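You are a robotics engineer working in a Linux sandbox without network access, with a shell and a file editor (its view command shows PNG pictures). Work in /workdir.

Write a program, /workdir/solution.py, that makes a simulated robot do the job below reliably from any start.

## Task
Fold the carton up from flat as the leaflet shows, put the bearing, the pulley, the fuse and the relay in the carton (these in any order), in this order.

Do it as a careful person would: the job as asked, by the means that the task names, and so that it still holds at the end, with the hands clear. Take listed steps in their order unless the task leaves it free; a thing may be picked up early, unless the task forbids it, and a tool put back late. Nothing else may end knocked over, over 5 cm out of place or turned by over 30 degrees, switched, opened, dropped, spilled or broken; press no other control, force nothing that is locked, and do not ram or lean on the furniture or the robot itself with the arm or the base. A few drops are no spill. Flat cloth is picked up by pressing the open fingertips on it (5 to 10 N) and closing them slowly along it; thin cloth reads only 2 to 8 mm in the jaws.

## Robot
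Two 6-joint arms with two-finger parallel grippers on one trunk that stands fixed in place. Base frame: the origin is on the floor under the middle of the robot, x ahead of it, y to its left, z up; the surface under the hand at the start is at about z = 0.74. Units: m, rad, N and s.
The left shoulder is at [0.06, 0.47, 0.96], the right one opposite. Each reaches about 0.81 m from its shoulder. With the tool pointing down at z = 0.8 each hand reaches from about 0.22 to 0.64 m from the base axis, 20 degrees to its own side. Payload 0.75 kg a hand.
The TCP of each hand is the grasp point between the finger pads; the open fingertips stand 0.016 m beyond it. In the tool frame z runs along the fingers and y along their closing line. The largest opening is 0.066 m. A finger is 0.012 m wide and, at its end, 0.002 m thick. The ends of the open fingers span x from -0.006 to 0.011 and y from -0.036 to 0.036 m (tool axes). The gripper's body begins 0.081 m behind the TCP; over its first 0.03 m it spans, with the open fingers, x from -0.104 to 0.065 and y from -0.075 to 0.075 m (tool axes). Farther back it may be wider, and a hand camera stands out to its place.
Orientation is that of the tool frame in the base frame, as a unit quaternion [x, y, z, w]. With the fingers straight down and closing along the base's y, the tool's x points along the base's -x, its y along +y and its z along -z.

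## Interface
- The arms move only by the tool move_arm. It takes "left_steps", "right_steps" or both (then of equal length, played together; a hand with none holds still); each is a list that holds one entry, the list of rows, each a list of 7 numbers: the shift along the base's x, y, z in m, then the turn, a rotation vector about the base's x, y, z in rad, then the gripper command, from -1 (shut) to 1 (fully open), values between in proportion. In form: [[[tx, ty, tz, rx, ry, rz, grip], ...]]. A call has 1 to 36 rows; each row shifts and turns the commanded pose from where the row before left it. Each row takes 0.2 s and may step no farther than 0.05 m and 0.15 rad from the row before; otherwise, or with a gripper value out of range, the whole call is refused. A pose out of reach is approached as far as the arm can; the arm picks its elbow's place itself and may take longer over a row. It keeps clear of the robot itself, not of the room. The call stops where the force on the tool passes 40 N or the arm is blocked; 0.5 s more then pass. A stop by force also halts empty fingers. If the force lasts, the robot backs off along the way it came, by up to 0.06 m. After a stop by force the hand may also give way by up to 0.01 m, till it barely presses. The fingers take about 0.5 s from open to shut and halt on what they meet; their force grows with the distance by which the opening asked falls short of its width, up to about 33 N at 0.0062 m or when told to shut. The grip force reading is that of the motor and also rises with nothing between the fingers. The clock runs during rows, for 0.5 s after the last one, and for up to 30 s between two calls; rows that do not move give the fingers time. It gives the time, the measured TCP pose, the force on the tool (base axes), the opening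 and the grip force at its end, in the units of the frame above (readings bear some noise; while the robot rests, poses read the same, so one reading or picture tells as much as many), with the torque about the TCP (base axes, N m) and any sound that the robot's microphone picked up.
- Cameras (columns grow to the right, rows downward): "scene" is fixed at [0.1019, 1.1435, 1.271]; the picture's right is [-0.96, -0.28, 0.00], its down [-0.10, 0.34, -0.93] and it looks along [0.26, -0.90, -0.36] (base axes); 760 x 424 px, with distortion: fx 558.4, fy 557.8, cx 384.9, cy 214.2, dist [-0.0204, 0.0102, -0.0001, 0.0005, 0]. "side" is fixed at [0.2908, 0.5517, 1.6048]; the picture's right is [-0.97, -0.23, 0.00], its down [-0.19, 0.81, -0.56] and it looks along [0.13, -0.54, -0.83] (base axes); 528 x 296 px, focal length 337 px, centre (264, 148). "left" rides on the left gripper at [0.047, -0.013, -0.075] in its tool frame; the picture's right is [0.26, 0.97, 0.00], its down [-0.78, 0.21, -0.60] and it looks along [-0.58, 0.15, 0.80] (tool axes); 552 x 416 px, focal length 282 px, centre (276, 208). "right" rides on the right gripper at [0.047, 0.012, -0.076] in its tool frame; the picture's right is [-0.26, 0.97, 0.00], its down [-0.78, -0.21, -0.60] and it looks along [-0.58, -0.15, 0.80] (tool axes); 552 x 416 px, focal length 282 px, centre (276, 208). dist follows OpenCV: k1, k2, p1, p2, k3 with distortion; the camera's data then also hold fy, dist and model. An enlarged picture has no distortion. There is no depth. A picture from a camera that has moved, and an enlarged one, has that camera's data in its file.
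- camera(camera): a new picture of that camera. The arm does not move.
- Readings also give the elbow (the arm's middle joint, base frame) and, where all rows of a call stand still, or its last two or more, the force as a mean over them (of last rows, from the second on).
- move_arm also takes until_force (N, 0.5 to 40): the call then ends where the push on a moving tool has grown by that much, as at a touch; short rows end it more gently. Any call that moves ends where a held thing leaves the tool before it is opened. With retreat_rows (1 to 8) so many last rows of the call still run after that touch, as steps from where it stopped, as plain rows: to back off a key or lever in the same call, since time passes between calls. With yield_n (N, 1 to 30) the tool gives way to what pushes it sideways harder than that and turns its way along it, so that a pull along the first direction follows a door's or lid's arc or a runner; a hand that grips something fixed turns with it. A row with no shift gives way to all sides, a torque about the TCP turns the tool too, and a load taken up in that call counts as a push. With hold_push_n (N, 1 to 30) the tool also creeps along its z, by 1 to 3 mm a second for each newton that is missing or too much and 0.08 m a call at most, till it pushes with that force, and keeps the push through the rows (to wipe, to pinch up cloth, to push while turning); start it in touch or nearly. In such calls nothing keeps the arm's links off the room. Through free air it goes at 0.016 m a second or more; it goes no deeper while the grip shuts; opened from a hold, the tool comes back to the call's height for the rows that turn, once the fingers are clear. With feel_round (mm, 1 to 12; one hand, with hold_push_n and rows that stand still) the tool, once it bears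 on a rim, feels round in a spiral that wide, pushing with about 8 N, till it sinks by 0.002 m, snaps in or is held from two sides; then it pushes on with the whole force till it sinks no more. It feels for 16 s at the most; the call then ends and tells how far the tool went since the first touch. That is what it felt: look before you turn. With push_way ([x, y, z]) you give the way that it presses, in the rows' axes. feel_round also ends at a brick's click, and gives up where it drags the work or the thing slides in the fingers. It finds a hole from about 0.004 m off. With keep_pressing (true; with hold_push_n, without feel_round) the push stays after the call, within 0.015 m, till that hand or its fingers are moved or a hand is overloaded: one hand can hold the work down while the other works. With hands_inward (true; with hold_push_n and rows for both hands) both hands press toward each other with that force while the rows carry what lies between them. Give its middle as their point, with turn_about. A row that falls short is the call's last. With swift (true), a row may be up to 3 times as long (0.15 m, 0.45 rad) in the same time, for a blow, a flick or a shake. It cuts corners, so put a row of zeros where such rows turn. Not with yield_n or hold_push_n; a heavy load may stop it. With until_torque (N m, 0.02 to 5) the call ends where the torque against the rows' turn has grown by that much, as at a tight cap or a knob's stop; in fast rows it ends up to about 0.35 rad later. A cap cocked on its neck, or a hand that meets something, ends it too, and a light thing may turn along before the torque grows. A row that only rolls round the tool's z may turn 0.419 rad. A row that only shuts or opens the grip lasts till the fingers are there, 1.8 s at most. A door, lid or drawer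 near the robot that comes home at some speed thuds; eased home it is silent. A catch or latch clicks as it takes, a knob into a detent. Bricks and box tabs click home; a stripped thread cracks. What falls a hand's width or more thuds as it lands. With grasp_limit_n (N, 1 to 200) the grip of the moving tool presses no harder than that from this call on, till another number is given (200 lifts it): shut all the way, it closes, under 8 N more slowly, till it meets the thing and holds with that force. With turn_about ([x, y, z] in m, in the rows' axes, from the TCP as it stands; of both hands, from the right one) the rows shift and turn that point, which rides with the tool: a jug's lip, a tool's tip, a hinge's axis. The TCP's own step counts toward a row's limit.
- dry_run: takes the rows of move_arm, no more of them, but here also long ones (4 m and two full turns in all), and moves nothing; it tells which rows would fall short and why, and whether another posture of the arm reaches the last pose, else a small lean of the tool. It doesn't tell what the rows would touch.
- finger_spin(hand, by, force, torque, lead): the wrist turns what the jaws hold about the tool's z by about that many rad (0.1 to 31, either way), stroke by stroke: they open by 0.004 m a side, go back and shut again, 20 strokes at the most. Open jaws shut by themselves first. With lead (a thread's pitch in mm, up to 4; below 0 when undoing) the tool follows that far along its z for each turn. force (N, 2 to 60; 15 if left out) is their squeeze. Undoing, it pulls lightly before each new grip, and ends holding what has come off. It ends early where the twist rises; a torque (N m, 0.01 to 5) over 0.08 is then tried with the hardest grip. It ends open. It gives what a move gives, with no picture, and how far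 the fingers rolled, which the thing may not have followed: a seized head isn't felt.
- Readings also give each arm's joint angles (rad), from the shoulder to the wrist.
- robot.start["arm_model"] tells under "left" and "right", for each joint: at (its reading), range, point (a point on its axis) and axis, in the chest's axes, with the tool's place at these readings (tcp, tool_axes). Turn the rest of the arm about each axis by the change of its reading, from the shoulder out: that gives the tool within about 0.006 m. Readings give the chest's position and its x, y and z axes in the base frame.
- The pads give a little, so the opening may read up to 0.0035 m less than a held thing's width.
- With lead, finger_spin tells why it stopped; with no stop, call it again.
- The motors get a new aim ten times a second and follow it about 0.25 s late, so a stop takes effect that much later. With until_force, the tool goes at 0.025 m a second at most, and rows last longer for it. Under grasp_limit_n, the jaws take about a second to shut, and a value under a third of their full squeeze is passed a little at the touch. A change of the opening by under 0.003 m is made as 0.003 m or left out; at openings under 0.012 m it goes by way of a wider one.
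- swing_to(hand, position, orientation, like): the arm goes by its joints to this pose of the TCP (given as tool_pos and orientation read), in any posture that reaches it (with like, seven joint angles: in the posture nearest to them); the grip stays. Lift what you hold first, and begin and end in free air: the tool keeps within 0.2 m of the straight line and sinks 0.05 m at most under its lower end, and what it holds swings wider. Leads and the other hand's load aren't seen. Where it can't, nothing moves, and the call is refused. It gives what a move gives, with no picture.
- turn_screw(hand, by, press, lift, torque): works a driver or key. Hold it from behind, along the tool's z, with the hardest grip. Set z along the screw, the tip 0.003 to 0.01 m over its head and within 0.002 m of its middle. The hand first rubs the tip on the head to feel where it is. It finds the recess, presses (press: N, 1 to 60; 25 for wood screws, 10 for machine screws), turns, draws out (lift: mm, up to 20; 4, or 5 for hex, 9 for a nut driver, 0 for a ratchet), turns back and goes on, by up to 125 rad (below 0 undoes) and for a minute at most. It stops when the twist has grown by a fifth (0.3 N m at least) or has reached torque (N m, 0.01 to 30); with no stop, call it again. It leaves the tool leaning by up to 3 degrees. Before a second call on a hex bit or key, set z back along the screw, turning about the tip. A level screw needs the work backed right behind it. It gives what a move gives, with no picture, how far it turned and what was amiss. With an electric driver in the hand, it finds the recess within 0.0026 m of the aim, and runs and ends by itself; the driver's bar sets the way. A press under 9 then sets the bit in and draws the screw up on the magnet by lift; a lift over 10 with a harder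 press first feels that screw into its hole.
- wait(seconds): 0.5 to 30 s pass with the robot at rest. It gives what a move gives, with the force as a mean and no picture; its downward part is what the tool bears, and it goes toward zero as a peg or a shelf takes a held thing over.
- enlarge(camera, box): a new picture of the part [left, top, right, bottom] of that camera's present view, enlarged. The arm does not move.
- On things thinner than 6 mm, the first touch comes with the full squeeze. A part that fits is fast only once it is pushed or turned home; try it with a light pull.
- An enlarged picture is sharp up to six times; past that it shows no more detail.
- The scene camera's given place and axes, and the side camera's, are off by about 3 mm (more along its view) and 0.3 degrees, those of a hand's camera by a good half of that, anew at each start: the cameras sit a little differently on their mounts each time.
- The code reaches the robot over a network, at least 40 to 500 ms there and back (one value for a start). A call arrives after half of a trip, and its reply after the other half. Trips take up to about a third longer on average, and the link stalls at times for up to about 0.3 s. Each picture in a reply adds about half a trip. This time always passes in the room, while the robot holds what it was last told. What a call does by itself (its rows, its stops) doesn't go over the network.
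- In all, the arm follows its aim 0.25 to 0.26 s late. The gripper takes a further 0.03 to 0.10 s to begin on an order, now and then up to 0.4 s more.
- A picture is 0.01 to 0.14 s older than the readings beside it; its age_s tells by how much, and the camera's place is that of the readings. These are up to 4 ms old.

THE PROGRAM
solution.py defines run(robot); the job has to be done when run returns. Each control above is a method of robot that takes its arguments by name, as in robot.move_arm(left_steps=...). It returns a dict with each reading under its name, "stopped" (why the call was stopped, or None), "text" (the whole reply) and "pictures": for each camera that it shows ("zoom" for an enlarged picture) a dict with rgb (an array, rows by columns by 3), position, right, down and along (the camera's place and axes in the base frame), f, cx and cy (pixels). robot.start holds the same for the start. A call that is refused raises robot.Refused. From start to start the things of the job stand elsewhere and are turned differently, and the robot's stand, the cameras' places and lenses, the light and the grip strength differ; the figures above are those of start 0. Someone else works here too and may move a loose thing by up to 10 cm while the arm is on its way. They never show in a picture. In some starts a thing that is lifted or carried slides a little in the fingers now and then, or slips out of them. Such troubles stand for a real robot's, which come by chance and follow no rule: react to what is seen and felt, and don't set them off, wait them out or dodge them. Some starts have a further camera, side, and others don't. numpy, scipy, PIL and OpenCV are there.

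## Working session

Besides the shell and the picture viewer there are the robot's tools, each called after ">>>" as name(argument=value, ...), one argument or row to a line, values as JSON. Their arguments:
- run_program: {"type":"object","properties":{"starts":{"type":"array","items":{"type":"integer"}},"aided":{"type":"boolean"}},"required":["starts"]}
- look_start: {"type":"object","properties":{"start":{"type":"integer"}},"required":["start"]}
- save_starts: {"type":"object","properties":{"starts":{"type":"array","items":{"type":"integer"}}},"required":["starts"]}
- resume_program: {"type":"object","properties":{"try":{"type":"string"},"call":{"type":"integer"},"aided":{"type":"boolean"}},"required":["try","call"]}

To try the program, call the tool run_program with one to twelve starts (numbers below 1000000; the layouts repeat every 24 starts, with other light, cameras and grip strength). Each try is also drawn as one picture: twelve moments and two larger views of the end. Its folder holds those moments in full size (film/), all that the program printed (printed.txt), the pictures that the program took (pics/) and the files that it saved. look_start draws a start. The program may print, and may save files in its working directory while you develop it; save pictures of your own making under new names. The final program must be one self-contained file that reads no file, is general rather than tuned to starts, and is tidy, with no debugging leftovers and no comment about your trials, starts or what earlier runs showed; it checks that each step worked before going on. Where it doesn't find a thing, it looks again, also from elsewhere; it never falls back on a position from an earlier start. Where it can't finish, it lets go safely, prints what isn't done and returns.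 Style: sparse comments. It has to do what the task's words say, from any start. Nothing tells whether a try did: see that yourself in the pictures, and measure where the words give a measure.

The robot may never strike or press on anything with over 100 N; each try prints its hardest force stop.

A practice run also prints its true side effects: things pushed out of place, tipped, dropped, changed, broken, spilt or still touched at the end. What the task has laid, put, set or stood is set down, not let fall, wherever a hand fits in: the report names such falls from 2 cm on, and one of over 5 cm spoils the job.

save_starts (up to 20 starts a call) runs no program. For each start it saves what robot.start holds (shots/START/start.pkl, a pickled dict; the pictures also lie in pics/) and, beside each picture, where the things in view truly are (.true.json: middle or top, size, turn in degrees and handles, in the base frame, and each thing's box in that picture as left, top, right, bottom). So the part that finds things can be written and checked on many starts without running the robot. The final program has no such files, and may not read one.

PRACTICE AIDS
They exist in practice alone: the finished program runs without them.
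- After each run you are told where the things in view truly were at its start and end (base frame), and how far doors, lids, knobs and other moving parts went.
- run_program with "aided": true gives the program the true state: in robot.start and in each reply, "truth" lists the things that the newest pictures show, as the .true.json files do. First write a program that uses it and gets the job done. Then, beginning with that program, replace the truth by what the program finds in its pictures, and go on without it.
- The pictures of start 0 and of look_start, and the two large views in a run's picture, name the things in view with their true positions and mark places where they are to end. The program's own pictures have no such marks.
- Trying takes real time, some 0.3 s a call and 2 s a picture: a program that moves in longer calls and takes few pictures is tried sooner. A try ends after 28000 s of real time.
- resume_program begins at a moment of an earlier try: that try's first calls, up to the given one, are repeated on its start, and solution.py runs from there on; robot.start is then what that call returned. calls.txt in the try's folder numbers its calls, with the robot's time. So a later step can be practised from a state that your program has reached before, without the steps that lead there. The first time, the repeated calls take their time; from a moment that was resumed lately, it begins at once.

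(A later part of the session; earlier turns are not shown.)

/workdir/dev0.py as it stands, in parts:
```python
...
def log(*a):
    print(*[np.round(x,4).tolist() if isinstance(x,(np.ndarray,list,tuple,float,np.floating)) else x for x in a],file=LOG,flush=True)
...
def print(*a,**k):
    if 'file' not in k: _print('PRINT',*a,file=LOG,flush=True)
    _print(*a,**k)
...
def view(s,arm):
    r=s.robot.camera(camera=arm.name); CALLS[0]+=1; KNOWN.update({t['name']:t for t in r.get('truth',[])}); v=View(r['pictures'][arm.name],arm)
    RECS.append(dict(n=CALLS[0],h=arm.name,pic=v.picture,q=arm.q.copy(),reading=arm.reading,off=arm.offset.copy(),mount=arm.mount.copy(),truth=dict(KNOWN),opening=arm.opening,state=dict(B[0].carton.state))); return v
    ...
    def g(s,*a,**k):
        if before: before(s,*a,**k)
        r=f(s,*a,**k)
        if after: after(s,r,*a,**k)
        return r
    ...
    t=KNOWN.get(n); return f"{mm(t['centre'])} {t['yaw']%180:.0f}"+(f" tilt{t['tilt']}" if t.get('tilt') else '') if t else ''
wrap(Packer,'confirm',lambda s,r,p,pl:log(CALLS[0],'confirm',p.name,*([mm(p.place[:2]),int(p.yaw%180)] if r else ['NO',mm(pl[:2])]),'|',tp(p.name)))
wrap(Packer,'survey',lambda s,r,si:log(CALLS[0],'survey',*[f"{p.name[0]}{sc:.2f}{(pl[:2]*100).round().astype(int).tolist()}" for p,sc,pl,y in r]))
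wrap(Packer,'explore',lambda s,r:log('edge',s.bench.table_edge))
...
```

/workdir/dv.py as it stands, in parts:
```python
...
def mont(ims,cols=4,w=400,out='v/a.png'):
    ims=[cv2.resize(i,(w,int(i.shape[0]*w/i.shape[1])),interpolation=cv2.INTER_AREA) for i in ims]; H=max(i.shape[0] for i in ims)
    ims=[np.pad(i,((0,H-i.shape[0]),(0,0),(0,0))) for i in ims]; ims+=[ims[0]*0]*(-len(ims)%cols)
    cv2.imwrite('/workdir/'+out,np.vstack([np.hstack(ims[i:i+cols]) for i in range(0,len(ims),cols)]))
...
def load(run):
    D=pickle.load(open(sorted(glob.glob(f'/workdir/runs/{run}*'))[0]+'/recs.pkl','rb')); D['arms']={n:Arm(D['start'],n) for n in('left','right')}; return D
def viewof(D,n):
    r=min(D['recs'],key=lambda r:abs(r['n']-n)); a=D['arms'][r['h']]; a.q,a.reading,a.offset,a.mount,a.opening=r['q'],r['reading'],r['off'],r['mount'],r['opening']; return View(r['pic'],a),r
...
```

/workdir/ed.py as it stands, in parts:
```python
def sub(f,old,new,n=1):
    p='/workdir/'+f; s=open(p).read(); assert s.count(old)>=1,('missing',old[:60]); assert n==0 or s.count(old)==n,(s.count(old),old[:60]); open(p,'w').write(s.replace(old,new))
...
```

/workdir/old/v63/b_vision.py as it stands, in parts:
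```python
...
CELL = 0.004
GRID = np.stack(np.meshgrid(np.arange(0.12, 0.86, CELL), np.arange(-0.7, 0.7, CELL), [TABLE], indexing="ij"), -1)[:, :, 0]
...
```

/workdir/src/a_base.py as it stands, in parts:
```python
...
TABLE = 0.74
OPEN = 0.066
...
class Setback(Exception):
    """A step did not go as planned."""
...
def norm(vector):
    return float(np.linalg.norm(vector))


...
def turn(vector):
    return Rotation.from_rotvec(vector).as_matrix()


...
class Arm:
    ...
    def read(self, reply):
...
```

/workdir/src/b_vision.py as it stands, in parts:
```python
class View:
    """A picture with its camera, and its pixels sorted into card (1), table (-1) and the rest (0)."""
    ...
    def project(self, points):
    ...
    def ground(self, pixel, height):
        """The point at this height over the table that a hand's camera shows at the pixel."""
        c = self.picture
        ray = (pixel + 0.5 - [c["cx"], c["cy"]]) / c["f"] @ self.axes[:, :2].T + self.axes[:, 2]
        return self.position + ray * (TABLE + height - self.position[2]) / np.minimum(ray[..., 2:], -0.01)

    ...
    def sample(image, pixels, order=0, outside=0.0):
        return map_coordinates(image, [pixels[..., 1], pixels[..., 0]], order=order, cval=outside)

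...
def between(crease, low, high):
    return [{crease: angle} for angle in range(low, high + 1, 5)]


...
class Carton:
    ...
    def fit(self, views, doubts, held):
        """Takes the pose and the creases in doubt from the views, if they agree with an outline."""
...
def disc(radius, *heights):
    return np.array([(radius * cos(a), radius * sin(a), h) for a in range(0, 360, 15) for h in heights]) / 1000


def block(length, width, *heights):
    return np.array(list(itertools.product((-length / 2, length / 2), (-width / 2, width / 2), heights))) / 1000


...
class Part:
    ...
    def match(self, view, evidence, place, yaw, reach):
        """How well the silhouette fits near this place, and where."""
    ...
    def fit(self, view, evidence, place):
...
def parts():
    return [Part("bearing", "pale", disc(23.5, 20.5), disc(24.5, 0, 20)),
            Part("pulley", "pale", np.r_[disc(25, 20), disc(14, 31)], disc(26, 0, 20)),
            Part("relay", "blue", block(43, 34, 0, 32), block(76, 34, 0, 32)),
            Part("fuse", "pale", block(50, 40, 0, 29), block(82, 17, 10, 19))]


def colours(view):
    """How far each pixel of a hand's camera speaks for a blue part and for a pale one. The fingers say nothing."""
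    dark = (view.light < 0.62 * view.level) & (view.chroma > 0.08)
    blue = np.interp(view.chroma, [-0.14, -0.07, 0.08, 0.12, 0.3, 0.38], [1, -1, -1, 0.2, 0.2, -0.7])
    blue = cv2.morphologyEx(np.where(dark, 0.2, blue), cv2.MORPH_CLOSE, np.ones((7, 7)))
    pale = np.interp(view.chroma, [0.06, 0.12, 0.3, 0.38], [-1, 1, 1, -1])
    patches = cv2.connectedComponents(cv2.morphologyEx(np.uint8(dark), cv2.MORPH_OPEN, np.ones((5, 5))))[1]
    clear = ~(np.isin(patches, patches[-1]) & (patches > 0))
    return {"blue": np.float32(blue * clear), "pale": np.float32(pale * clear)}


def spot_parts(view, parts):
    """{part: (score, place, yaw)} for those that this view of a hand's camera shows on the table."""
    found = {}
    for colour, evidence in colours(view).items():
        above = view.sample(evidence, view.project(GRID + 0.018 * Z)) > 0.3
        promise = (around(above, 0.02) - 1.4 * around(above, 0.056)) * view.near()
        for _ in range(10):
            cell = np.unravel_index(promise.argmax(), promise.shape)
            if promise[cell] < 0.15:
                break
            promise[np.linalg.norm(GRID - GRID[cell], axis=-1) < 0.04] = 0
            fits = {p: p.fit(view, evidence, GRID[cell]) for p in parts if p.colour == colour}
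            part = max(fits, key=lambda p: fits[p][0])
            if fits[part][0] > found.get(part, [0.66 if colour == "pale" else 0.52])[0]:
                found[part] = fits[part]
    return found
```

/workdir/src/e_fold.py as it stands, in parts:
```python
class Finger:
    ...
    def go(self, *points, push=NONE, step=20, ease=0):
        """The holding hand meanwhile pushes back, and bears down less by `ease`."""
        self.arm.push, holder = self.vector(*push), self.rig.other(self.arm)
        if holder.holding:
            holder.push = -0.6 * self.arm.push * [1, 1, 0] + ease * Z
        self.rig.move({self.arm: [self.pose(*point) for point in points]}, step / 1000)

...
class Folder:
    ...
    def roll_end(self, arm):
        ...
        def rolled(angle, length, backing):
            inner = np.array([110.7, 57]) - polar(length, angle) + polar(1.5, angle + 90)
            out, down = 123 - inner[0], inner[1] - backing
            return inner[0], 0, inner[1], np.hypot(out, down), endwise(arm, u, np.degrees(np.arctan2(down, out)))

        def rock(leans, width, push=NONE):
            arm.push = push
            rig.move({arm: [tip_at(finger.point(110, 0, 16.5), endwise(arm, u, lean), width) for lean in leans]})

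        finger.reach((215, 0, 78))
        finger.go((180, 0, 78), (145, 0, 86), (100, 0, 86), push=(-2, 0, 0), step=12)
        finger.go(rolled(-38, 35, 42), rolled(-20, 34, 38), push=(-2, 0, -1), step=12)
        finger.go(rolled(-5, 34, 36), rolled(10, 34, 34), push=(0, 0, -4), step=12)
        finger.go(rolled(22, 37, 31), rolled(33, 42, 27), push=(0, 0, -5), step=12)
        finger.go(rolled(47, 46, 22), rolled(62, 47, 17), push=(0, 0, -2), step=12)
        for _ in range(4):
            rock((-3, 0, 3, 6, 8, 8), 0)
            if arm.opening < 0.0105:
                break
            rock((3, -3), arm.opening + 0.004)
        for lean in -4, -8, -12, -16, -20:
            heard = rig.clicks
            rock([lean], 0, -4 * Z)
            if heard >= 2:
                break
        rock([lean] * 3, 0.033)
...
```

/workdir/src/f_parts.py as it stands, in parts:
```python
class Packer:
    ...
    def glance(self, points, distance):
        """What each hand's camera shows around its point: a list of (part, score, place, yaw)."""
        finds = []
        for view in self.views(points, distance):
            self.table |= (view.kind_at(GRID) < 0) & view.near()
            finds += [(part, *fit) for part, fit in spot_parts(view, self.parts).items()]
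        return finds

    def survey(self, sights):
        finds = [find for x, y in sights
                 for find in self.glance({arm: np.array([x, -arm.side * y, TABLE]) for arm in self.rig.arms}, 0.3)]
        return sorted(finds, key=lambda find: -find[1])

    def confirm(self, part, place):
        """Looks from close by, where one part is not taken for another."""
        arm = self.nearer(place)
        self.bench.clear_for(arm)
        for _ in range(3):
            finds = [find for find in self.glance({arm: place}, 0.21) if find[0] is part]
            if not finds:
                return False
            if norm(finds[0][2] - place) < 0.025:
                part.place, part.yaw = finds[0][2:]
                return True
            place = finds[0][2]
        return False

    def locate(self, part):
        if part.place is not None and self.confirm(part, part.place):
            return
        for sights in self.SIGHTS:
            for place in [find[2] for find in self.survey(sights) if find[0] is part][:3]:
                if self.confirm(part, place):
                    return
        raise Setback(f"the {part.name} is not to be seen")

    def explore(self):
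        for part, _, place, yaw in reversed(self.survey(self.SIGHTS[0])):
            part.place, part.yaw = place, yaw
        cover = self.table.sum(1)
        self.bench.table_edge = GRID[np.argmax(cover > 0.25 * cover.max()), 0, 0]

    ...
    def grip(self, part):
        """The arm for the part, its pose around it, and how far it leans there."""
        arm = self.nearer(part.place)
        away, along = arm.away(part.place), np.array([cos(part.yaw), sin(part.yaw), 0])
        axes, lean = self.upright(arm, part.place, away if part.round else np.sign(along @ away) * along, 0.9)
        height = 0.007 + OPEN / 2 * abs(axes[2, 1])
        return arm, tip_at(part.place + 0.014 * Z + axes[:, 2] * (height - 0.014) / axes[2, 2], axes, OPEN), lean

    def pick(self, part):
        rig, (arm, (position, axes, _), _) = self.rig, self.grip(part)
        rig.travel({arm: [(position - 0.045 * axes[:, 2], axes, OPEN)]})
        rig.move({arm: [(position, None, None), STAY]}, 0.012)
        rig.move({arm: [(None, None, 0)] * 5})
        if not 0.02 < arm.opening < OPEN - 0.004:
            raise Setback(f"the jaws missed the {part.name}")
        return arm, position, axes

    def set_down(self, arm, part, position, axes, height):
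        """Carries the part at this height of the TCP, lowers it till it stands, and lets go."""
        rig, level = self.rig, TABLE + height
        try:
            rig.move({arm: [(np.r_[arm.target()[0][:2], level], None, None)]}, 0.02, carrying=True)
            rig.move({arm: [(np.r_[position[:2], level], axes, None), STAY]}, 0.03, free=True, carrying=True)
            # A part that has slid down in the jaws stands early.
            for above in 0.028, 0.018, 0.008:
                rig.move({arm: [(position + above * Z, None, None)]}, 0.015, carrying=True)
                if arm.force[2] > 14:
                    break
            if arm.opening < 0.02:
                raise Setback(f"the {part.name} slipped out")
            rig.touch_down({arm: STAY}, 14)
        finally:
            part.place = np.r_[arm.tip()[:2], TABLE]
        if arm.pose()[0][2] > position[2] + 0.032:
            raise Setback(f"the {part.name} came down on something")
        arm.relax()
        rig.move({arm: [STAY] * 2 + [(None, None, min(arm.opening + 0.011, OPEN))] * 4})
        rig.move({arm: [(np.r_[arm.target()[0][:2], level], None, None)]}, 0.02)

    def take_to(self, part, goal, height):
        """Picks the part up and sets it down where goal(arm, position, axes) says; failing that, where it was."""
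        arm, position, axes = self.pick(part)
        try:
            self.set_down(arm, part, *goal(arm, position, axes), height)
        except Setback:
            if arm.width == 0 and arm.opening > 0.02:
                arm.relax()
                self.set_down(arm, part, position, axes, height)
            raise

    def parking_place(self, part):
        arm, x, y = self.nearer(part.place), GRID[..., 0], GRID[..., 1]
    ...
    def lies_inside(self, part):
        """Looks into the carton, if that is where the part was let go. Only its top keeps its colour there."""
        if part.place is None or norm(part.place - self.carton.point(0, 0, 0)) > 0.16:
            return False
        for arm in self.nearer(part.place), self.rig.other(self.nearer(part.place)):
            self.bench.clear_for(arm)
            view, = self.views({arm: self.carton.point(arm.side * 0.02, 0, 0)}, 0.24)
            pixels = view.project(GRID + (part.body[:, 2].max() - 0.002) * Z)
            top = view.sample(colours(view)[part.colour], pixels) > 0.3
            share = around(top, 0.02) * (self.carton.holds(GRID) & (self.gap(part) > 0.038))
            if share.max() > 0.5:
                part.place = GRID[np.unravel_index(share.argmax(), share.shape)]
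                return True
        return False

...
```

```bash
cd /workdir; awk '/== .* roll the left/{f=1} /== .* roll the right/{f=0} f' runs/078_start175/log.txt | cut -c1-170 | sed -n '1,75p'
```

```text
== 306 roll the left end over
306 look lr [389, 1] 0.2 z0.4 q0.98 n376 low=-1 lwt=9 liw=-7 | c=[391, -1] 0 bw=81 fw=77 lbe=79 lfe=79 rbe=79 rfe=79
306 look lr [389, 1] 0.2 z0.4 q0.98 n376 | c=[391, -1] 0 
  press r z3.6 v-3 F[-8, -9, 16] r0.47 
310 look l [390, 2] 0.1 z0.5 q0.99 n179 | c=[391, 0] 0 
310 look l [390, 2] 0.1 z0.6 q0.99 n179 low=-2 lwt=9 liw=-6 | c=[391, 0] 0 bw=81 fw=77 lbe=79 lfe=79 rbe=79 rfe=79
  plant [245, -3, 0] ground 1.3 F 17
    [238, 0, 0] at [238, -1, 0] w66 [-10, 13, 9] 10 lbe=78
    [234, 0, 25] at [234, 0, 23] w66 [-1, 9, -7] 10 liw=8 low=3 lwt=8
    [228, 0, 39] at [228, 0, 36] w66 [1, 9, -4] 12 liw=13 low=5 lwt=14
    [217, 0, 52] at [217, -2, 47] w66 [1, 2, -6] 13 lwt=4 liw=0 low=0
    [197, 0, 57] at [186, -7, 57] w66 [-7, 6, 2] 9 lwt=3
    [258, 0, 38] at [257, 0, 39] w66 [9, -4, -3] 9 
319 lift_flap left  | 
321 look l [390, 2] -0.1 z0.9 q0.88 n180 low=1 lwt=6 liw=-2 | c=[392, -2] 0 bw=81 fw=77 lbe=78 lfe=79 lwt=3 rbe=79 rfe=79
  plant [247, -5, 0] ground 1.5 F 21
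    [238, 0, 0] at [234, -4, 0] w66 [-8, 11, 2] 10 
    [234, 0, 25] at [229, -3, 24] w66 [0, 7, -6] 9 liw=7 lwt=13
    [228, 0, 39] at [224, -3, 36] w66 [1, 6, -5] 9 liw=11 low=4 lwt=18
    [217, 0, 52] at [215, -5, 47] w66 [1, 5, -6] 9 liw=13 low=11 lwt=20
    [197, 0, 57] at [192, -3, 57] w66 [-7, 8, 4] 9 liw=15 low=20 lwt=27
    [258, 0, 38] at [257, 1, 41] w66 [6, -3, -2] 9 low=4 lwt=8 liw=0
329 lift_flap left  | 
331 look l [390, 2] -0.1 z1.2 q0.86 n174 low=6 lwt=13 liw=-2 | c=[392, -5] -1 bw=81 fw=77 lbe=78 lfe=79 low=4 lwt=8 rbe=79 rfe=79
331 look l [390, 2] -0.2 z1.1 q0.84 n181 low=4 lwt=13 liw=-0 | c=[392, -5] -1 bw=81 fw=77 lbe=78 lfe=79 low=4 lwt=8 rbe=79 rfe=79
    [178, 0, 6] at [176, 0, 6] w66 [-6, 5, 5] 10 liw=6 low=14 lwt=14
    [162, 0, 25] at [161, 1, 27] w66 [1, 1, -8] 9 liw=3 low=32 lwt=12
    [147, 0, 42] at [146, 0, 44] w66 [2, 4, -9] 12 bw=80 lbe=81 low=54 lwt=10
    [127, 0, 50] at [123, 0, 53] w66 [-7, 6, 3] 11 lbe=88 lfe=87 low=80
    [210, 0, 75] at [209, 0, 75] w66 [8, -3, -4] 11 lbe=79 lfe=80 low=36
337 raise_end left  | 
339 look l [390, 2] -0.2 z0.9 q0.92 n160 low=38 lwt=85 liw=12 | c=[392, -5] -1 bw=80 fw=77 lbe=79 lfe=80 liw=3 low=36 lwt=10 rbe=79 rfe=79
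    [85, -76, 43] at [85, -80, 44] w0 [-11, 9, 6] 9 fw=92 lfe=88 low=34
    [85, -100, 43] at [84, -102, 43] w0 [6, -7, -4] 12 fw=87 lfe=82
342 push_wall left -1  | 
    [85, 76, 43] at [89, 80, 45] w0 [15, -7, -4] 13 bw=92 fw=86 lbe=88 lfe=81 low=32 liw=0
    [85, 100, 43] at [85, 98, 43] w0 [-10, 7, 1] 13 bw=88 lbe=83
345 push_wall left 1  | 
    [100, 0, 86] at [100, -1, 87] w66 [-7, 7, 5] 13 bw=85 fw=84 lbe=84 lfe=82 low=51
    [79, 0, 70] at [81, 0, 71] w55 [-5, 8, 4] 12 bw=84 fw=82 lbe=87 lfe=87 low=75 lwt=9
    [77, 0, 53] at [82, 0, 47] w49 [-7, 8, 2] 12 lbe=86 lfe=85 low=65
    [75, 0, 35] at [76, 1, 37] w50 [-9, 11, 15] 11 lbe=87 lfe=86 liw=5 low=71 lwt=13
    [87, 0, 16] at [82, 3, 31] w37 [-10, 10, 22] 10 lbe=88 lfe=88 low=81 lwt=10 rfe=78 liw=0
    rock [107, 32] lean 9 w6.2 [5, -2, 10] lbe=90 lfe=90 liw=-8 low=90 lwt=-12 rbe=78
    rock [107, 32] lean -2 w4.9 [-10, 14, 26] lwt=0 liw=0
    rock [108, 32] lean -6 w5.7 [-9, 14, 25] 
    rock [108, 32] lean -11 w7.3 [-11, 15, 24] lwt=7
    rock [109, 32] lean -15 w9.2 [-12, 17, 24] lwt=11
    rock [110, 32] lean -18 w11.1 [-10, 15, 23] lwt=14
    rock [110, 27] lean -18 w33.8 [1, 2, 14] lbe=88 lfe=88 liw=16 low=80 lwt=22
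    rock [107, 31] lean 2 w33.5 [4, -4, 7] lbe=87 lfe=86 liw=10 low=73 lwt=15
359 roll_end left  | 
362 look lr [392, -40] 0.0 z-0.2 q0.93 n369 low=51 lwt=6 liw=-5 | c=[393, -42] 0 bw=84 fw=82 lbe=82 lfe=80 liw=3 low=49 lwt=6 rbe=78 rfe=78
PRINT Trying to roll the left end over: the end sprang open.
367 look lr [392, -39] -0.1 z0.2 q0.90 n348 low=41 lwt=48 liw=0 | c=[393, -42] 0 bw=84 fw=82 lbe=82 lfe=80 liw=3 low=49 lwt=6 rbe=78 rfe=78
367 look lr [392, -39] -0.1 z0.3 q0.90 n352 | c=[393, -42] 0 
  press l z4.8 v-4 F[-7, 10, 20] r0.51 r z4.3 v7 F[-3, -3, 17] r0.39 
376 look lr [394, -5] -0.2 z0.2 q0.85 n326 | c=[395, -7] 0 
  press r z3.6 v-6 F[-8, -8, 15] r0.47 lbe=81 low=46
380 look l [393, -5] -0.5 z0.1 q0.89 n114 | c=[395, -7] 0 
380 look l [393, -6] -0.4 z0.3 q0.86 n133 low=41 lwt=79 liw=21 | c=[395, -7] 0 bw=84 fw=82 lbe=81 lfe=80 liw=3 low=46 lwt=6 rbe=78 rfe=78
380 look l [393, -6] -0.4 z0.0 q0.89 n121 low=41 lwt=79 liw=20 | c=[395, -7] 0 bw=84 fw=82 lbe=81 lfe=80 liw=3 low=46 lwt=6 rbe=78 rfe=78
    [85, -76, 43] at [85, -78, 47] w0 [-9, 9, 4] 10 fw=92 lfe=89
    [85, -100, 43] at [85, -101, 44] w0 [6, -8, -4] 16 fw=87 lfe=84
383 push_wall left -1  | 
    [85, 76, 43] at [88, 81, 45] w0 [16, -7, -5] 11 bw=92 fw=86 lbe=89 low=45
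    [85, 100, 43] at [85, 98, 43] w0 [-11, 8, 2] 12 bw=88 lbe=85
386 push_wall left 1  | 
    [100, 0, 86] at [105, 2, 85] w66 [-7, 9, 4] 13 bw=86 fw=84 lbe=90 lfe=90 liw=12 low=90 lwt=23
    [79, 0, 70] at [81, 4, 73] w54 [-5, 5, 5] 11 lbe=93 lfe=92 liw=13 low=91 lwt=59
    [77, 0, 53] at [79, 2, 51] w49 [-4, 4, 4] 11 fw=85 lbe=90 lfe=90 low=90 lwt=91
    [75, 0, 35] at [74, -1, 34] w49 [-5, 5, 5] 10 fw=86 liw=23 lwt=99
    [87, 0, 16] at [88, 2, 17] w33 [-7, 9, 4] 11 liw=50
    rock [114, 20] lean 9 w11.3 [4, -2, -3] liw=107 lwt=70
    rock [113, 17] lean -2 w15.4 [-7, 10, 4] liw=108
```

```bash
cd /workdir; awk '/== .* roll the right/{f=1} /== .* put the b/{f=0} f' runs/078_start175/log.txt | cut -c1-130 | sed 's/ [lr][bf]e=[0-9]*//g' | sed -n '1,42p'; cat fl.sh
```

```text
== 416 roll the right end over
419 look lr [398, -7] -0.3 z0.1 q0.96 n486 row=-0 rwt=7 riw=-6 | c=[400, -9] -1 bw=88 fw=88 liw=88 low=90 lwt=92 rbe
419 look lr [398, -7] -0.3 z0.1 q0.97 n486 | c=[400, -9] -1 
  press l z5.3 v-3 F[-3, 5, 15] r0.49 
423 look r [399, -8] -0.3 z0.1 q0.95 n239 | c=[400, -10] -1 
423 look r [399, -8] -0.3 z0.1 q0.94 n240 row=-0 rwt=8 riw=-7 | c=[400, -10] -1 bw=88 fw=88 liw=88 low=90 lwt=92 rbe
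  plant [247, -3, 0] ground 0.1 F 16
    [238, 0, 0] at [239, -2, 0] w66 [-6, -11, 8] 14 
    [234, 0, 27] at [231, -1, 27] w66 [1, -5, -7] 8 riw=8 row=6 rwt=8
    [228, 0, 39] at [226, -2, 37] w66 [1, -7, -5] 11 riw=11 row=7 rwt=12
    [217, 0, 52] at [217, -4, 46] w66 [0, -6, -5] 8 riw=14 row=11 rwt=15
    [197, 0, 57] at [193, -3, 57] w66 [-7, -8, 2] 9 row=18 rwt=31
    [258, 0, 38] at [257, 2, 42] w66 [6, 4, -1] 9 rwt=10 riw=0 row=0
431 lift_flap right  | 
433 look r [399, -8] -0.5 z0.2 q0.85 n237 row=0 rwt=22 riw=-3 | c=[400, -5] -1 bw=88 fw=88 liw=88 low=90 lwt=92
433 look r [399, -8] -0.5 z0.2 q0.85 n240 row=0 rwt=22 riw=-3 | c=[400, -5] -1 bw=88 fw=88 liw=88 low=90 lwt=92
    [178, 0, 6] at [177, -1, 6] w66 [-5, -5, 4] 11 riw=4 row=12 rwt=18
    [162, 0, 25] at [163, 1, 25] w66 [2, 0, -10] 11 fw=86 row=28 rwt=16 riw=0
    [147, 0, 42] at [146, 0, 45] w66 [2, -3, -8] 12 fw=87 row=54 rwt=12
    [127, 0, 50] at [124, 0, 53] w66 [-6, -5, 4] 9 row=80
    [210, 0, 75] at [208, 1, 76] w66 [7, 3, -5] 11 bw=87 row=35
439 raise_end right  | 
441 look r [399, -8] -0.5 z0.5 q0.83 n185 row=37 rwt=93 riw=29 | c=[401, -4] -1 bw=88 fw=87 liw=88 low=90 lwt=92 rbe
    [100, 0, 86] at [106, 4, 88] w66 [-9, -13, 9] 10 lwt=91 row=44 rwt=23
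    [79, 0, 70] at [78, 4, 76] w54 [0, 0, 2] 11 row=74 rwt=21
    [77, 0, 53] at [83, -2, 47] w49 [-6, -7, 3] 12 row=59
    [75, 0, 35] at [82, -2, 32] w49 [-9, -10, 9] 10 row=60 rwt=25
    [87, 0, 16] at [90, 2, 26] w38 [-13, -14, 21] 11 row=67 rwt=24
    rock [104, 31] lean 9 w6.2 [4, 6, 9] riw=-7 row=90 rwt=-12
    rock [104, 31] lean -3 w5.1 [-9, -10, 22] riw=0 rwt=0
    rock [104, 31] lean -7 w5.7 [-8, -9, 22] rwt=3
    rock [105, 31] lean -11 w7.3 [-10, -12, 22] rwt=8
    rock [106, 30] lean -15 w9.2 [-10, -12, 22] rwt=13
    rock [107, 30] lean -19 w11.6 [-12, -14, 22] rwt=17
    rock [108, 25] lean -20 w33.8 [-2, 0, 13] riw=11 row=80 rwt=29
    rock [109, 27] lean 1 w33.2 [6, 6, 6] riw=8 row=69 rwt=22
455 roll_end right  | 
458 look lr [402, 33] 0.8 z-0.1 q0.89 n427 row=51 rwt=4 riw=1 | c=[403, 31] 0 bw=88 fw=87 liw=88 low=90 lwt=91
PRINT Trying to roll the right end over: the end sprang open.
463 look lr [401, 33] 0.8 z0.1 q0.86 n387 row=50 rwt=73 riw=14 | c=[403, 31] 0 bw=88 fw=87 liw=88 low=90 lwt=91
463 look lr [401, 33] 0.8 z0.1 q0.86 n391 | c=[403, 31] 0 
  press l z5.4 v-2 F[-6, 6, 16] r0.46 fw=88 row=48
#!/bin/bash
for d in /workdir/runs/$1*; do echo "## $(basename $d)"; sed 's/, / /g' $d/log.txt | awk '/plant \[24/{p=1; n=0; next} p&&/ at \[/{n++; if(n>=2&&n<=4){sub(/.* at /,""); sub(/w66 /,""); gsub(/[lr](iw|ow|wt)=/,""); gsub(/ [a-z]+=[0-9]+/,""); printf "%s | ", $0}} /lift_flap/{p=0; print $3}' | cut -c1-200; done
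```

```bash
cd /workdir; cat > t3.py <<'E'
import glob,re
# per end: lifts (true set after each), roll outcome
for d in sorted(glob.glob('runs/0[5-7]*')):
    if int(d[5:8])<54: continue
    try: L=open(d+'/log.txt').read().split('\n')
    except: continue
    out=[];side=None
    for i,l in enumerate(L):
        m=re.match(r'== \d+ roll the (\w)',l)
        if m: side=m.group(1); out.append('|'+side)
        if re.match(r'\d+ lift_flap',l):
            n=next((x for x in L[i+1:i+4] if ' look ' in x),'')
            if '|' in n:
                e,t=n.split('|'); g=lambda s,k:int((re.findall(side+k+r'=(-?\d+)',s) or [0])[0])
                out.append(f"{g(t,'ow')},{g(t,'wt')},{g(t,'iw')}({g(e,'ow')+g(e,'wt')+g(e,'iw')})")
        if l.startswith('PRINT') and 'roll' in l: out.append('FAIL')
    if out: print(d[5:].replace('_start','/'),*out)
E
python3 t3.py
```

```text
054/19 |l 0,26,0(25) FAIL |r 0,27,0(24)
055/0 |l 3,14,0(16) |r 4,13,0(14)
055/15 |l 0,27,3(29) |r 0,14,0(12)
055/21 |l 0,27,3(27) |r 0,27,0(25)
055/3 |l 0,26,0(23) |r 0,26,0(27)
055/5 |l 0,0,0(2) 0,0,0(1) 0,0,0(3) FAIL 0,0,0(0) 0,0,0(0) FAIL 0,0,0(-2) 0,27,0(26) |r 0,28,3(24)
055/8 |l 0,28,0(28) FAIL |r 0,19,14(29)
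057/5 |l 0,26,0(26) |r 3,12,0(9) 4,14,0(29)
058/1 |l 0,27,0(25) FAIL |r 0,18,0(17)
058/10 |l 0,27,0(25) FAIL |r 3,14,0(12)
058/2 |l 0,28,3(29) |r 0,14,0(18)
058/6 |l 0,17,0(17) FAIL FAIL FAIL FAIL FAIL FAIL
058/7 |l 0,12,0(14) |r 0,13,0(15)
058/9 |l 0,27,3(27) |r 0,28,0(20)
059/1 FAIL
061/11 |l 0,28,0(26) |r 0,21,0(21)
061/12 |l 0,27,3(28) |r 0,22,0(22)
061/13 |l 0,26,0(24) FAIL FAIL FAIL FAIL FAIL FAIL
061/14 |l 0,20,10(27) |r 0,15,3(18)
061/16 |l 0,17,13(28) FAIL |r 0,24,0(23)
061/6 |l 0,24,5(28) |r 0,27,3(31)
062/13 |l 0,26,0(26) |r 0,17,0(16)
063/17 |l 0,21,0(19) |r 0,21,0(22)
063/18 |l 0,19,14(31) |r 0,19,0(16)
063/20 |l 0,26,0(27) |r 0,15,0(11) 5,16,0(16)
063/22 |l 0,26,0(27) |r 0,28,3(27)
063/23 |l 0,27,0(27) |r 0,19,3(18)
063/4 |l 0,18,4(17) |r 0,17,4(20)
065/120 |l 0,16,0(17) |r 0,16,0(13)
065/121 |l 0,27,0(25) |r 0,16,3(18)
065/122 |l 0,26,4(27) |r 0,16,3(14)
065/123 |l 0,26,0(24) |r 0,14,0(13)
065/125 |l 0,25,4(26) |r 0,17,0(9) 0,20,0(14)
065/126 |l 0,24,3(25) |r 0,15,0(15)
065/127 |l 0,28,0(28) |r 0,13,0(17)
065/128 |l 0,26,3(26) |r 3,14,0(14)
065/129 |l 0,26,0(24) |r 0,14,0(16)
065/130 |l 0,26,0(28) |r 0,18,0(14)
065/131 |l 0,27,0(29) |r 3,12,0(14)
065/133 |l 0,26,3(27) |r 0,14,0(14)
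078/175 |l 0,3,0(5) 4,8,0(17) FAIL |r 0,10,0(19) FAIL
078/179 |l 0,27,0(26) |r 0,13,0(11)
```

```bash
cd /workdir
cat > t4.py <<'E'
import glob,re,collections
H=[];W=[];CL=collections.Counter()
for d in sorted(glob.glob('runs/0[5-7]*')):
    if int(d[5:8])<55: continue
    try: L=open(d+'/log.txt').read().split('\n')
    except: continue
    for i,l in enumerate(L):
        m=re.match(r'\s+\[87, 0, 16\] at \[(\d+), -?\d+, (\d+)\] w\d+ \[(.*?)\]',l)
        if m:
            j=next((k for k in range(i,min(i+40,len(L))) if re.match(r'\d+ roll_end|PRINT',L[k])),None)
            if j is None: continue
            seg=L[i:j+1]; clicks=sum(x.count('click') for x in seg if 'TXT' in x)
            ws=[float(re.search(r' w([\d.]+)',x).group(1)) for x in seg if 'rock' in x]
            H.append((clicks,int(m.group(2)),int(m.group(3).split(',')[2]),min(ws or [0]),d[5:]))
    for i,l in enumerate(L):
        if l.startswith('STOP') and 'left the tool' in l and i+1<len(L) and 'left the tool' in L[i+1] and L[i+1].startswith('PRINT'):
            p=next(x for x in L[i::-1] if ' pick ' in x); n=next((x for x in L[i:] if re.search('confirm|inside',x)),'')
            print(d[5:],'pick',p.split()[0],p.split()[2],re.search(r'tip (\[.*?\])',p).group(1),'| stop',l.split()[1],re.search(r'row \d+',l).group(),L[i+1].split()[3],'|',n.split('|')[-1])
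ok=[h for h in H if h[0]>=2]; print(len(ok),'heights',sorted(collections.Counter(h[1] for h in ok).items()),'Fz',min(h[2] for h in ok),max(h[2] for h in ok),'w',min(h[3] for h in ok),max(h[3] for h in ok), collections.Counter(h[0] for h in ok))
print(*[h for h in H if h[0]<2],sep='\n')
E
python3 t4.py; grep -h "left the tool" runs/068*/printed.txt runs/077*/printed.txt; P=runs/078_start175/pics; ls $P | grep png | sed -n '/^6[0-4]/p' | tr '\n' ' '
```

```text
055_start3 pick 376 relay [532, -438, 6] | stop 380 row 7 put |  [457, -307, 757] 31 tilt90
055_start5 pick 499 fuse [495, -425, 7] | stop 502 row 4 put |  [487, -437, 754] 165
058_start1 pick 32 pulley [465, 317, 7] | stop 33 row 3 move |  [470, 323, 755] 175
058_start10 pick 423 fuse [386, -428, 5] | stop 426 row 4 put |  [388, -415, 754] 3
058_start2 pick 338 bearing [482, 427, 5] | stop 342 row 5 put |  [455, 314, 750] 152
058_start9 pick 316 pulley [439, 416, 6] | stop 319 row 4 put |  [431, 420, 755] 67
061_start16 pick 423 relay [513, -425, 7] | stop 427 row 5 put |  [451, -339, 757] 167 tilt90
065_start122 pick 403 fuse [401, -427, 6] | stop 406 row 4 put |  [406, -426, 754] 69
065_start126 pick 87 fuse [343, -256, 7] | stop 89 row 8 move |  [331, -444, 754] 114
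067_start126 pick 6 relay [425, -423, 6] | stop 9 row 6 put |  [455, -480, 757] 129 tilt90
078_start175 pick 77 relay [275, -259, 7] | stop 78 row 3 move |  [276, -264, 756] 124
078_start175 pick 555 fuse [554, -424, 5] | stop 558 row 6 put |  [570, -467, 760] 21 tilt90
75 heights [(10, 1), (11, 1), (14, 1), (15, 5), (16, 20), (17, 30), (18, 12), (19, 5)] Fz 0 7 w 8.4 9.0 Counter({2: 75})
(0, 14, 5, 0, '055_start8')
(0, 10, 2, 8.5, '055_start8')
(0, 15, 4, 0, '058_start1')
(0, 16, 4, 0, '058_start10')
(0, 19, 6, 8.4, '058_start6')
(0, 13, 3, 8.7, '061_start16')
(0, 31, 22, 4.9, '078_start175')
(0, 26, 21, 5.1, '078_start175')
Trying to put the bearing in the carton: stopped in row 5 (left hand): the held thing left the tool.
Trying to move the pulley aside: stopped in row 4 (left hand): the held thing left the tool.
Trying to put the fuse in the carton: stopped in row 5 (right hand): the held thing left the tool.
Trying to put the fuse in the carton: stopped in row 6 (right hand): the held thing left the tool.
604_left.png 607_right.png 612_left.png 617_right.png 619_right.png 621_left.png 622_right.png 624_left.png 625_right.png 627_left.png 628_right.png 631_right.png 633_right.png 635_left.png 636_right.png 638_left.png 639_right.png 641_left.png 642_right.png 644_left.png 645_right.png 647_left.png 648_right.png 
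```

```bash
cd /workdir; cat > t5.py <<'E'
from dv import *
D=load('078_start175'); ims=[]
for n in 552,564,575,577:
    v,r=viewof(D,n); T=r['truth']['fuse']; c=v.project(np.array(T['centre'])).astype(int)
    im=np.pad(v.picture['rgb'][...,::-1],((200,200),(200,200),(0,0)))[c[1]+110:c[1]+290,c[0]+110:c[0]+290]; ims.append(im.copy())
    ev=colours(v)['pale']; print(n,T['centre'],T['yaw'],T.get('tilt'),T.get('size'),[(p.name,round(float(p.fit(v,ev,np.r_[T['centre'][:2],TABLE])[0]),2)) for p in parts() if p.colour=='pale'])
mont(ims,4,300)
print({k:D['recs'][-1]['truth'][k].get('size') for k in('fuse','relay','pulley','bearing')})
E
python3 t5.py
```

```text
552 [0.551, -0.43, 0.754] -150.0 0 [0.079, 0.04, 0.029] [('bearing', 0.49), ('pulley', 0.8), ('fuse', 0.82)]
564 [0.57, -0.467, 0.76] -159.0 90 [0.079, 0.04, 0.029] [('bearing', 0.45), ('pulley', 0.73), ('fuse', 0.67)]
575 [0.57, -0.467, 0.76] -159.0 90 [0.079, 0.04, 0.029] [('bearing', 0.46), ('pulley', 0.73), ('fuse', 0.66)]
577 [0.57, -0.467, 0.76] -159.0 90 [0.079, 0.04, 0.029] [('bearing', 0.46), ('pulley', 0.73), ('fuse', 0.67)]
{'fuse': [0.079, 0.04, 0.029], 'relay': [0.06, 0.034, 0.032], 'pulley': [0.05, 0.05, 0.031], 'bearing': [0.047, 0.047, 0.021]}
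```

View /workdir/v/a.png

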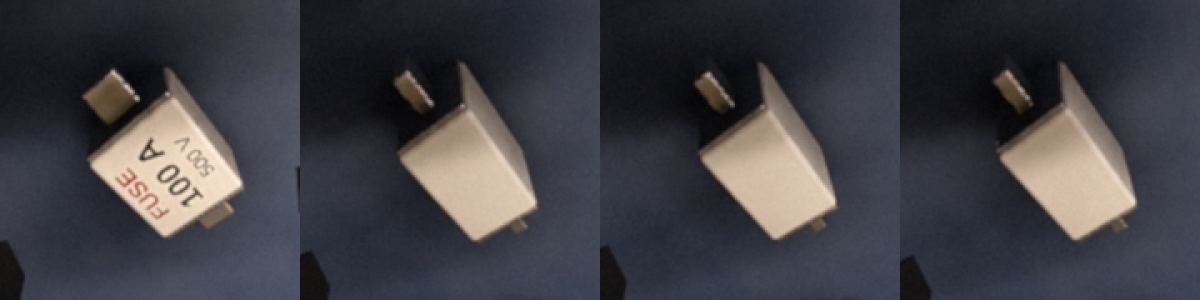

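```bash
cd /workdir; cat > t6.py <<'E'
# cache close views of parts with truth -> v/parts.pkl
from dv import *
import re
out=[]
for d in sorted(glob.glob('runs/0[5-7]*')):
    if int(d[5:8])<55 or int(d[5:8]) in(69,70,71,72,73,74,75): continue
    try: L=open(d+'/log.txt').read(); D=load(d[5:]+'/../'+d[5:])
    except Exception as e: continue
    for m in re.finditer(r'(?m)^(\d+) confirm (\w+)',L):
        n,name=int(m.group(1)),m.group(2); r=[r for r in D['recs'] if r['n']==n]
        if not r or name not in r[0]['truth']: continue
        v,r=viewof(D,n); T=r['truth'][name]; p=v.project(np.array(T['centre']))
        if not(40<p[0]<510 and 40<p[1]<380) or norm(T['centre']-v.position)>0.3: continue
        out.append((d[5:],n,name,T,r['pic'],r['h'],r['q'],r['reading'],r['off'],r['mount'],r['opening'],D['arms'][r['h']]))
pickle.dump(out,open('v/parts.pkl','wb')); print(len(out))
E
python3 t6.py; cat > t7.py <<'E'
from dv import *
from multiprocessing import Pool
S=pickle.load(open('v/parts.pkl','rb'))
def mk(s):
    run,n,name,T,pic,h,q,reading,off,mount,opening,a=s; a.q,a.reading,a.offset,a.mount,a.opening=q,reading,off,mount,opening; return View(pic,a)
def one(i):
    s=S[i]; v=mk(s); name,T=s[2:4]; P=parts(); me=[p for p in P if p.name==name][0]; ev=colours(v)[me.colour]
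    sc={p.name:float(p.fit(v,ev,np.r_[T['centre'][:2],TABLE])[0]) for p in P if p.colour==me.colour}
    return s[0],s[1],name,T.get('tilt',0),sc
if __name__=='__main__':
    R=Pool(6).map(one,range(len(S)))
    for name in 'bearing','pulley','fuse','relay':
        r=[x for x in R if x[2]==name and not x[3]]; own=np.array([x[4][name] for x in r]); mg=np.array([x[4][name]-max([v for k,v in x[4].items() if k!=name] or [0]) for x in r])
        print(name,len(r),'own',np.percentile(own,[0,5,50]),'margin',np.percentile(mg,[0,2,5,20,50]))
    print([(x[0],x[1],x[2],x[3],{k[0]:round(v,2) for k,v in x[4].items()}) for x in R if x[3]][:9])
E
time python3 t7.py; nproc
```

```text
472
bearing 99 own [0.64 0.88 0.9 ] margin [0.16 0.33 0.35 0.36 0.38]
pulley 121 own [0.95 0.96 0.99] margin [0.31 0.32 0.33 0.35 0.36]
fuse 118 own [0.81 0.83 0.9 ] margin [-0.    0.01  0.03  0.16  0.26]
relay 114 own [0.56 0.76 0.92] margin [0.56 0.59 0.76 0.86 0.92]
[('055_start3', 387, 'relay', 90, {'r': 0.92}), ('061_start16', 434, 'relay', 90, {'r': 0.92}), ('067_start126', 15, 'relay', 90, {'r': 0.86}), ('078_start175', 564, 'fuse', 90, {'b': 0.45, 'p': 0.73, 'f': 0.67}), ('078_start175', 575, 'fuse', 90, {'b': 0.46, 'p': 0.73, 'f': 0.66}), ('078_start175', 577, 'fuse', 90, {'b': 0.46, 'p': 0.73, 'f': 0.67}), ('078_start175', 596, 'fuse', 90, {'b': 0.47, 'p': 0.74, 'f': 0.72}), ('078_start175', 607, 'fuse', 90, {'b': 0.46, 'p': 0.73, 'f': 0.66}), ('078_start175', 609, 'fuse', 90, {'b': 0.46, 'p': 0.72, 'f': 0.67})]
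2
real	0m26.528s
user	0m47.474s
sys	0m3.904s
```

```bash
cd /workdir
cat ed.py; sed -n '36,46p' runs/078_start175/log.txt | cut -c1-170
```

```text
def sub(f,old,new,n=1):
    p='/workdir/'+f; s=open(p).read(); assert s.count(old)>=1,('missing',old[:60]); assert n==0 or s.count(old)==n,(s.count(old),old[:60]); open(p,'w').write(s.replace(old,new))
def between(f,a,b,new):
    p='/workdir/'+f; s=open(p).read(); i=s.index(a); j=s.index(b,i) if b else len(s); open(p,'w').write(s[:i]+new+s[j:])
== 131 raise the front wall
134 look lr [424, -57] -3.9 z0.3 q0.99 n404 fw=-1 rfe=0 lfe=0 | c=[424, -59] -4 
134 look lr [424, -57] -3.9 z0.3 q0.99 n404 | c=[424, -59] -4 
  press l z5.3 v-37 F[-8, 9, 15] r0.44 r z4.3 v-15 F[-2, -3, 16] r0.38 
142 look lr [428, -6] -1.8 z0.2 q0.98 n393 | c=[429, -7] -2 
  press l z4.8 v-101 F[-3, 4, 17] r0.38 
147 look r [428, -6] -1.8 z0.1 q0.98 n196 | c=[429, -8] -2 
147 look r [428, -6] -1.8 z0.1 q0.98 n196 rfe=0 | c=[429, -8] -2 
  plant [193, -105, 0] ground -0.5 F 14
STOP 150 stopped in row 2 (right hand): the force on the tool passed its limit at 40 N (the readings are from after the stop); the commanded pose is now the measured one
PRINT Trying to raise the front wall: stopped in row 2 (right hand): the force on the tool passed its limit at 40 N (the readings are from after the stop).
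```

```bash
cd /workdir; cat > p6.py <<'E'
from ed import *
between('src/b_vision.py','def block(','def colours(','''def wheel(radius, *faces):
    return disc(radius, *faces)[:, [0, 2, 1]] + radius / 1000 * Z


def block(length, width, *heights):
    return np.array(list(itertools.product((-length / 2, length / 2), (-width / 2, width / 2), heights))) / 1000


def around(image, radius):
    """Means over discs of GRID."""
    n = round(radius / CELL)
    kernel = np.hypot(*np.mgrid[-n:n + 1, -n:n + 1]) <= n
    return cv2.filter2D(image.astype(np.float32), -1, kernel / kernel.sum())


class Shape:
    """A way in which a part can lie: its body, what may stick out of that, and how high its round face is, if up."""

    def __init__(self, body, trim, face=None):
        self.body, self.trim, self.face, self.round = body, trim, face, face is not None

    def match(self, view, evidence, place, yaw, reach):
        """How well the silhouette fits near this place, and where."""
        body, trim = (view.project(place + shape @ turn(np.radians(yaw) * Z).T) for shape in (self.body, self.trim))
        middle = place + self.body.mean(0)
        scale = view.picture["f"] / norm(middle - view.position)
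        half, reach, centre = int(0.065 * scale), int(reach * scale), view.project(middle)
        mask = np.zeros((2, 2 * half + 1, 2 * half + 1), np.uint8)
        for layer, pixels in zip(mask, (body, trim)):
            corners = np.int32(np.clip(pixels - centre + half, -999, 999) * 16)
            cv2.fillConvexPoly(layer, cv2.convexHull(corners), 1, shift=4)
        depth, gap = (cv2.distanceTransform(m, cv2.DIST_L2, 3) for m in (mask[0], 1 - mask[0]))
        inside = mask[0] * np.where(depth < 0.005 * scale, 1, 0.3)
        rim = (gap > 1.5) & (gap < 1.5 + 0.006 * scale) & (mask[1] == 0)
        template = (inside / inside.sum() - rim / max(rim.sum(), 1)).astype(np.float32) / 2
        size = 2 * (half + reach) + 1
        crop = cv2.warpAffine(evidence, np.c_[np.eye(2), half + reach - centre], (size, size))
        _, score, _, best = cv2.minMaxLoc(cv2.matchTemplate(crop, template, cv2.TM_CCORR))
        return score, view.ground(centre + best - reach, middle[2] - TABLE) - self.body.mean(0), yaw

    def fit(self, view, evidence, place, sealed):
        """Score, place, yaw and this shape. A dark seal tells the bearing's face from the pulley's."""
        score, yaw = 0, 0
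        for turns, reach in (range(0, 180, 15), 0.016), (range(-9, 10, 3), 0.006):
            fits = [self.match(view, evidence, place, yaw + t, reach) for t in ([0] if self.round else turns)]
            score, place, yaw = max(fits, key=lambda fit: fit[0])
        if self.round:
            band, rim = (view.sample(view.light, view.project(place + disc(r, self.face)), 1) for r in (17.5, 22))
            score -= 0.3 * ((np.median(band) < 0.7 * np.median(rim)) != sealed)
        return score, place, yaw, self


def merit(fit):
    """A disc covers much of any outline of its size, so it has to fit better than the others."""
    return fit[0] - 0.12 * fit[3].round


class Part:
    """A loose part, and where and how it lay when last seen. If upset since, it may lie in any of its ways."""

    def __init__(self, name, colour, *shapes):
        self.name, self.colour, self.shapes = name, colour, shapes
        self.place, self.yaw, self.shape, self.upset = None, 0.0, shapes[0], False

    def fit(self, view, evidence, place):
        shapes = self.shapes if self.upset else [self.shape]
        return max((shape.fit(view, evidence, place, self.name == "bearing") for shape in shapes), key=merit)

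    def fills(self, arm):
        return 0.6 * np.ptp(self.shape.body[:, 1]) < arm.opening < OPEN - 0.004


def parts():
    return [Part("bearing", "pale", Shape(disc(23.5, 20.5), disc(24.5, 0, 20), 20.5),
                 Shape(wheel(23.5, -10, 10), wheel(24.5, -11, 11))),
            Part("pulley", "pale", Shape(np.r_[disc(25, 20), disc(14, 31)], disc(26, 0, 20), 20.5),
                 Shape(disc(25, 31), disc(26, 11, 31), 31), Shape(wheel(25, -10, 10), wheel(14, -21, 21) + 0.011 * Z)),
            Part("relay", "blue", Shape(block(43, 34, 0, 32), block(76, 34, 0, 32)),
                 Shape(block(33, 33, 0, 43), block(33, 33, 0, 60))),
            Part("fuse", "pale", Shape(block(50, 40, 0, 29), block(82, 17, 10, 19)),
                 Shape(block(50, 29, 0, 40), block(82, 9, 11, 29)))]


''')
sub('src/b_vision.py','"""{part: (score, place, yaw)} for','"""{part: (score, place, yaw, shape)} for')
sub('src/b_vision.py','part = max(fits, key=lambda p: fits[p][0])','part = max(fits, key=lambda p: merit(fits[p]))')
f='src/f_parts.py'
sub(f,'(part, score, place, yaw)."""','(part, score, place, yaw, shape)."""')
sub(f,'part.place, part.yaw = finds[0][2:]','part.place, part.yaw, part.shape = finds[0][2:]')
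sub(f,'''        raise Setback(f"the {part.name} is not to be seen")''','''        part.upset = True
        raise Setback(f"the {part.name} is not to be seen")''')
sub(f,'''for part, _, place, yaw in reversed(self.survey(self.SIGHTS[0])):
            part.place, part.yaw = place, yaw''','''for part, _, place, *_ in reversed(self.survey(self.SIGHTS[0])):
            part.place = place''')
sub(f,'away if part.round else','away if part.shape.round else')
sub(f,'if not 0.02 < arm.opening < OPEN - 0.004:','if not part.fills(arm):')
sub(f,'if arm.opening < 0.02:','if not part.fills(arm):')
sub(f,'if arm.width == 0 and arm.opening > 0.02:','if arm.width == 0 and part.fills(arm):')
sub(f,'''        arm, position, axes = self.pick(part)
''','''        part.upset = True
        arm, position, axes = self.pick(part)
''')
sub(f,'''                self.set_down(arm, part, position, axes, height)
            raise
''','''                self.set_down(arm, part, position, axes, height)
            raise
        part.upset = False
''')
sub(f,'part.body[:, 2].max()','part.shape.body[:, 2].max()')
f='src/e_fold.py'
sub(f,'''        finger.reach((215, 0, 78))
        finger.go((180, 0, 78), (145, 0, 86),''','''        finger.reach((238, 0, 58))
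        finger.go((200, 0, 58), (170, 0, 76), (145, 0, 86),''')
sub(f,'''push=(0, 0, -2), step=12)
''','''push=(0, 0, -2), step=12)
        if finger.height > 23:
            raise Setback("the end did not roll over")
''')
sub('dev0.py','for p,sc,pl,y in r]','for p,sc,pl,*y in r]')
sub('dev0.py',"int(p.yaw%180)] if r","int(p.yaw%180),'shape',p.shapes.index(p.shape)] if r")
E
python3 p6.py; awk 'length>120{print FILENAME": "FNR}' src/*.py
cat > t7.py <<'E'
from dv import *
from multiprocessing import Pool
S=pickle.load(open('v/parts.pkl','rb'))
def mk(s):
    run,n,name,T,pic,h,q,reading,off,mount,opening,a=s; a.q,a.reading,a.offset,a.mount,a.opening=q,reading,off,mount,opening; return View(pic,a)
def one(i):
    s=S[i]; v=mk(s); name,T=s[2:4]; P=parts(); me=[p for p in P if p.name==name][0]; ev=colours(v)[me.colour]
    sc={p.name[0]+str(k):float(merit(sh.fit(v,ev,np.r_[T['centre'][:2],TABLE],p.name=='bearing'))) for p in P if p.colour==me.colour for k,sh in enumerate(p.shapes)}
    return s[0],s[1],name,T.get('tilt',0),sc
if __name__=='__main__':
    R=Pool(2).map(one,range(len(S)))
    for name in 'bearing','pulley','fuse','relay':
        r=[x for x in R if x[2]==name and not x[3]]; o=name[0]+'0'
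        print(name,len(r),'own',np.percentile([x[4][o] for x in r],[0,5,50]),*[f"{k}{np.percentile([x[4][o]-x[4][k] for x in r],[0,2,50])}" for k in r[0][4] if k!=o])
    print([(x[1],x[2],{k:round(v,2) for k,v in x[4].items()}) for x in R if x[3]][:6])
E
python3 t7.py
```

```text
bearing 99 own [0.52 0.76 0.78] b1[-0.03  0.    0.16] p0[0.39 0.4  0.47] p1[0.26 0.29 0.35] p2[0.02 0.03 0.09] f0[0.04 0.21 0.26] f1[0.11 0.23 0.26]
pulley 121 own [0.83 0.84 0.87] b0[0.32 0.33 0.39] b1[0.02 0.04 0.19] p1[0.05 0.05 0.09] p2[-0.01  0.01  0.04] f0[0.19 0.21 0.24] f1[0.23 0.25 0.34]
fuse 118 own [0.81 0.83 0.9 ] b0[0.4  0.41 0.62] b1[0.17 0.18 0.37] p0[0.12 0.13 0.38] p1[0.15 0.16 0.41] p2[0.08 0.08 0.24] f1[0.04 0.12 0.28]
relay 114 own [0.56 0.76 0.92] r1[0.02 0.02 0.17]
[(387, 'relay', {'r0': 0.92, 'r1': 0.9}), (434, 'relay', {'r0': 0.92, 'r1': 0.87}), (15, 'relay', {'r0': 0.86, 'r1': 0.66}), (564, 'fuse', {'b0': 0.33, 'b1': 0.63, 'p0': 0.61, 'p1': 0.58, 'p2': 0.73, 'f0': 0.67, 'f1': 0.82}), (575, 'fuse', {'b0': 0.34, 'b1': 0.64, 'p0': 0.61, 'p1': 0.59, 'p2': 0.72, 'f0': 0.66, 'f1': 0.82}), (577, 'fuse', {'b0': 0.34, 'b1': 0.62, 'p0': 0.61, 'p1': 0.58, 'p2': 0.7, 'f0': 0.67, 'f1': 0.83})]
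```

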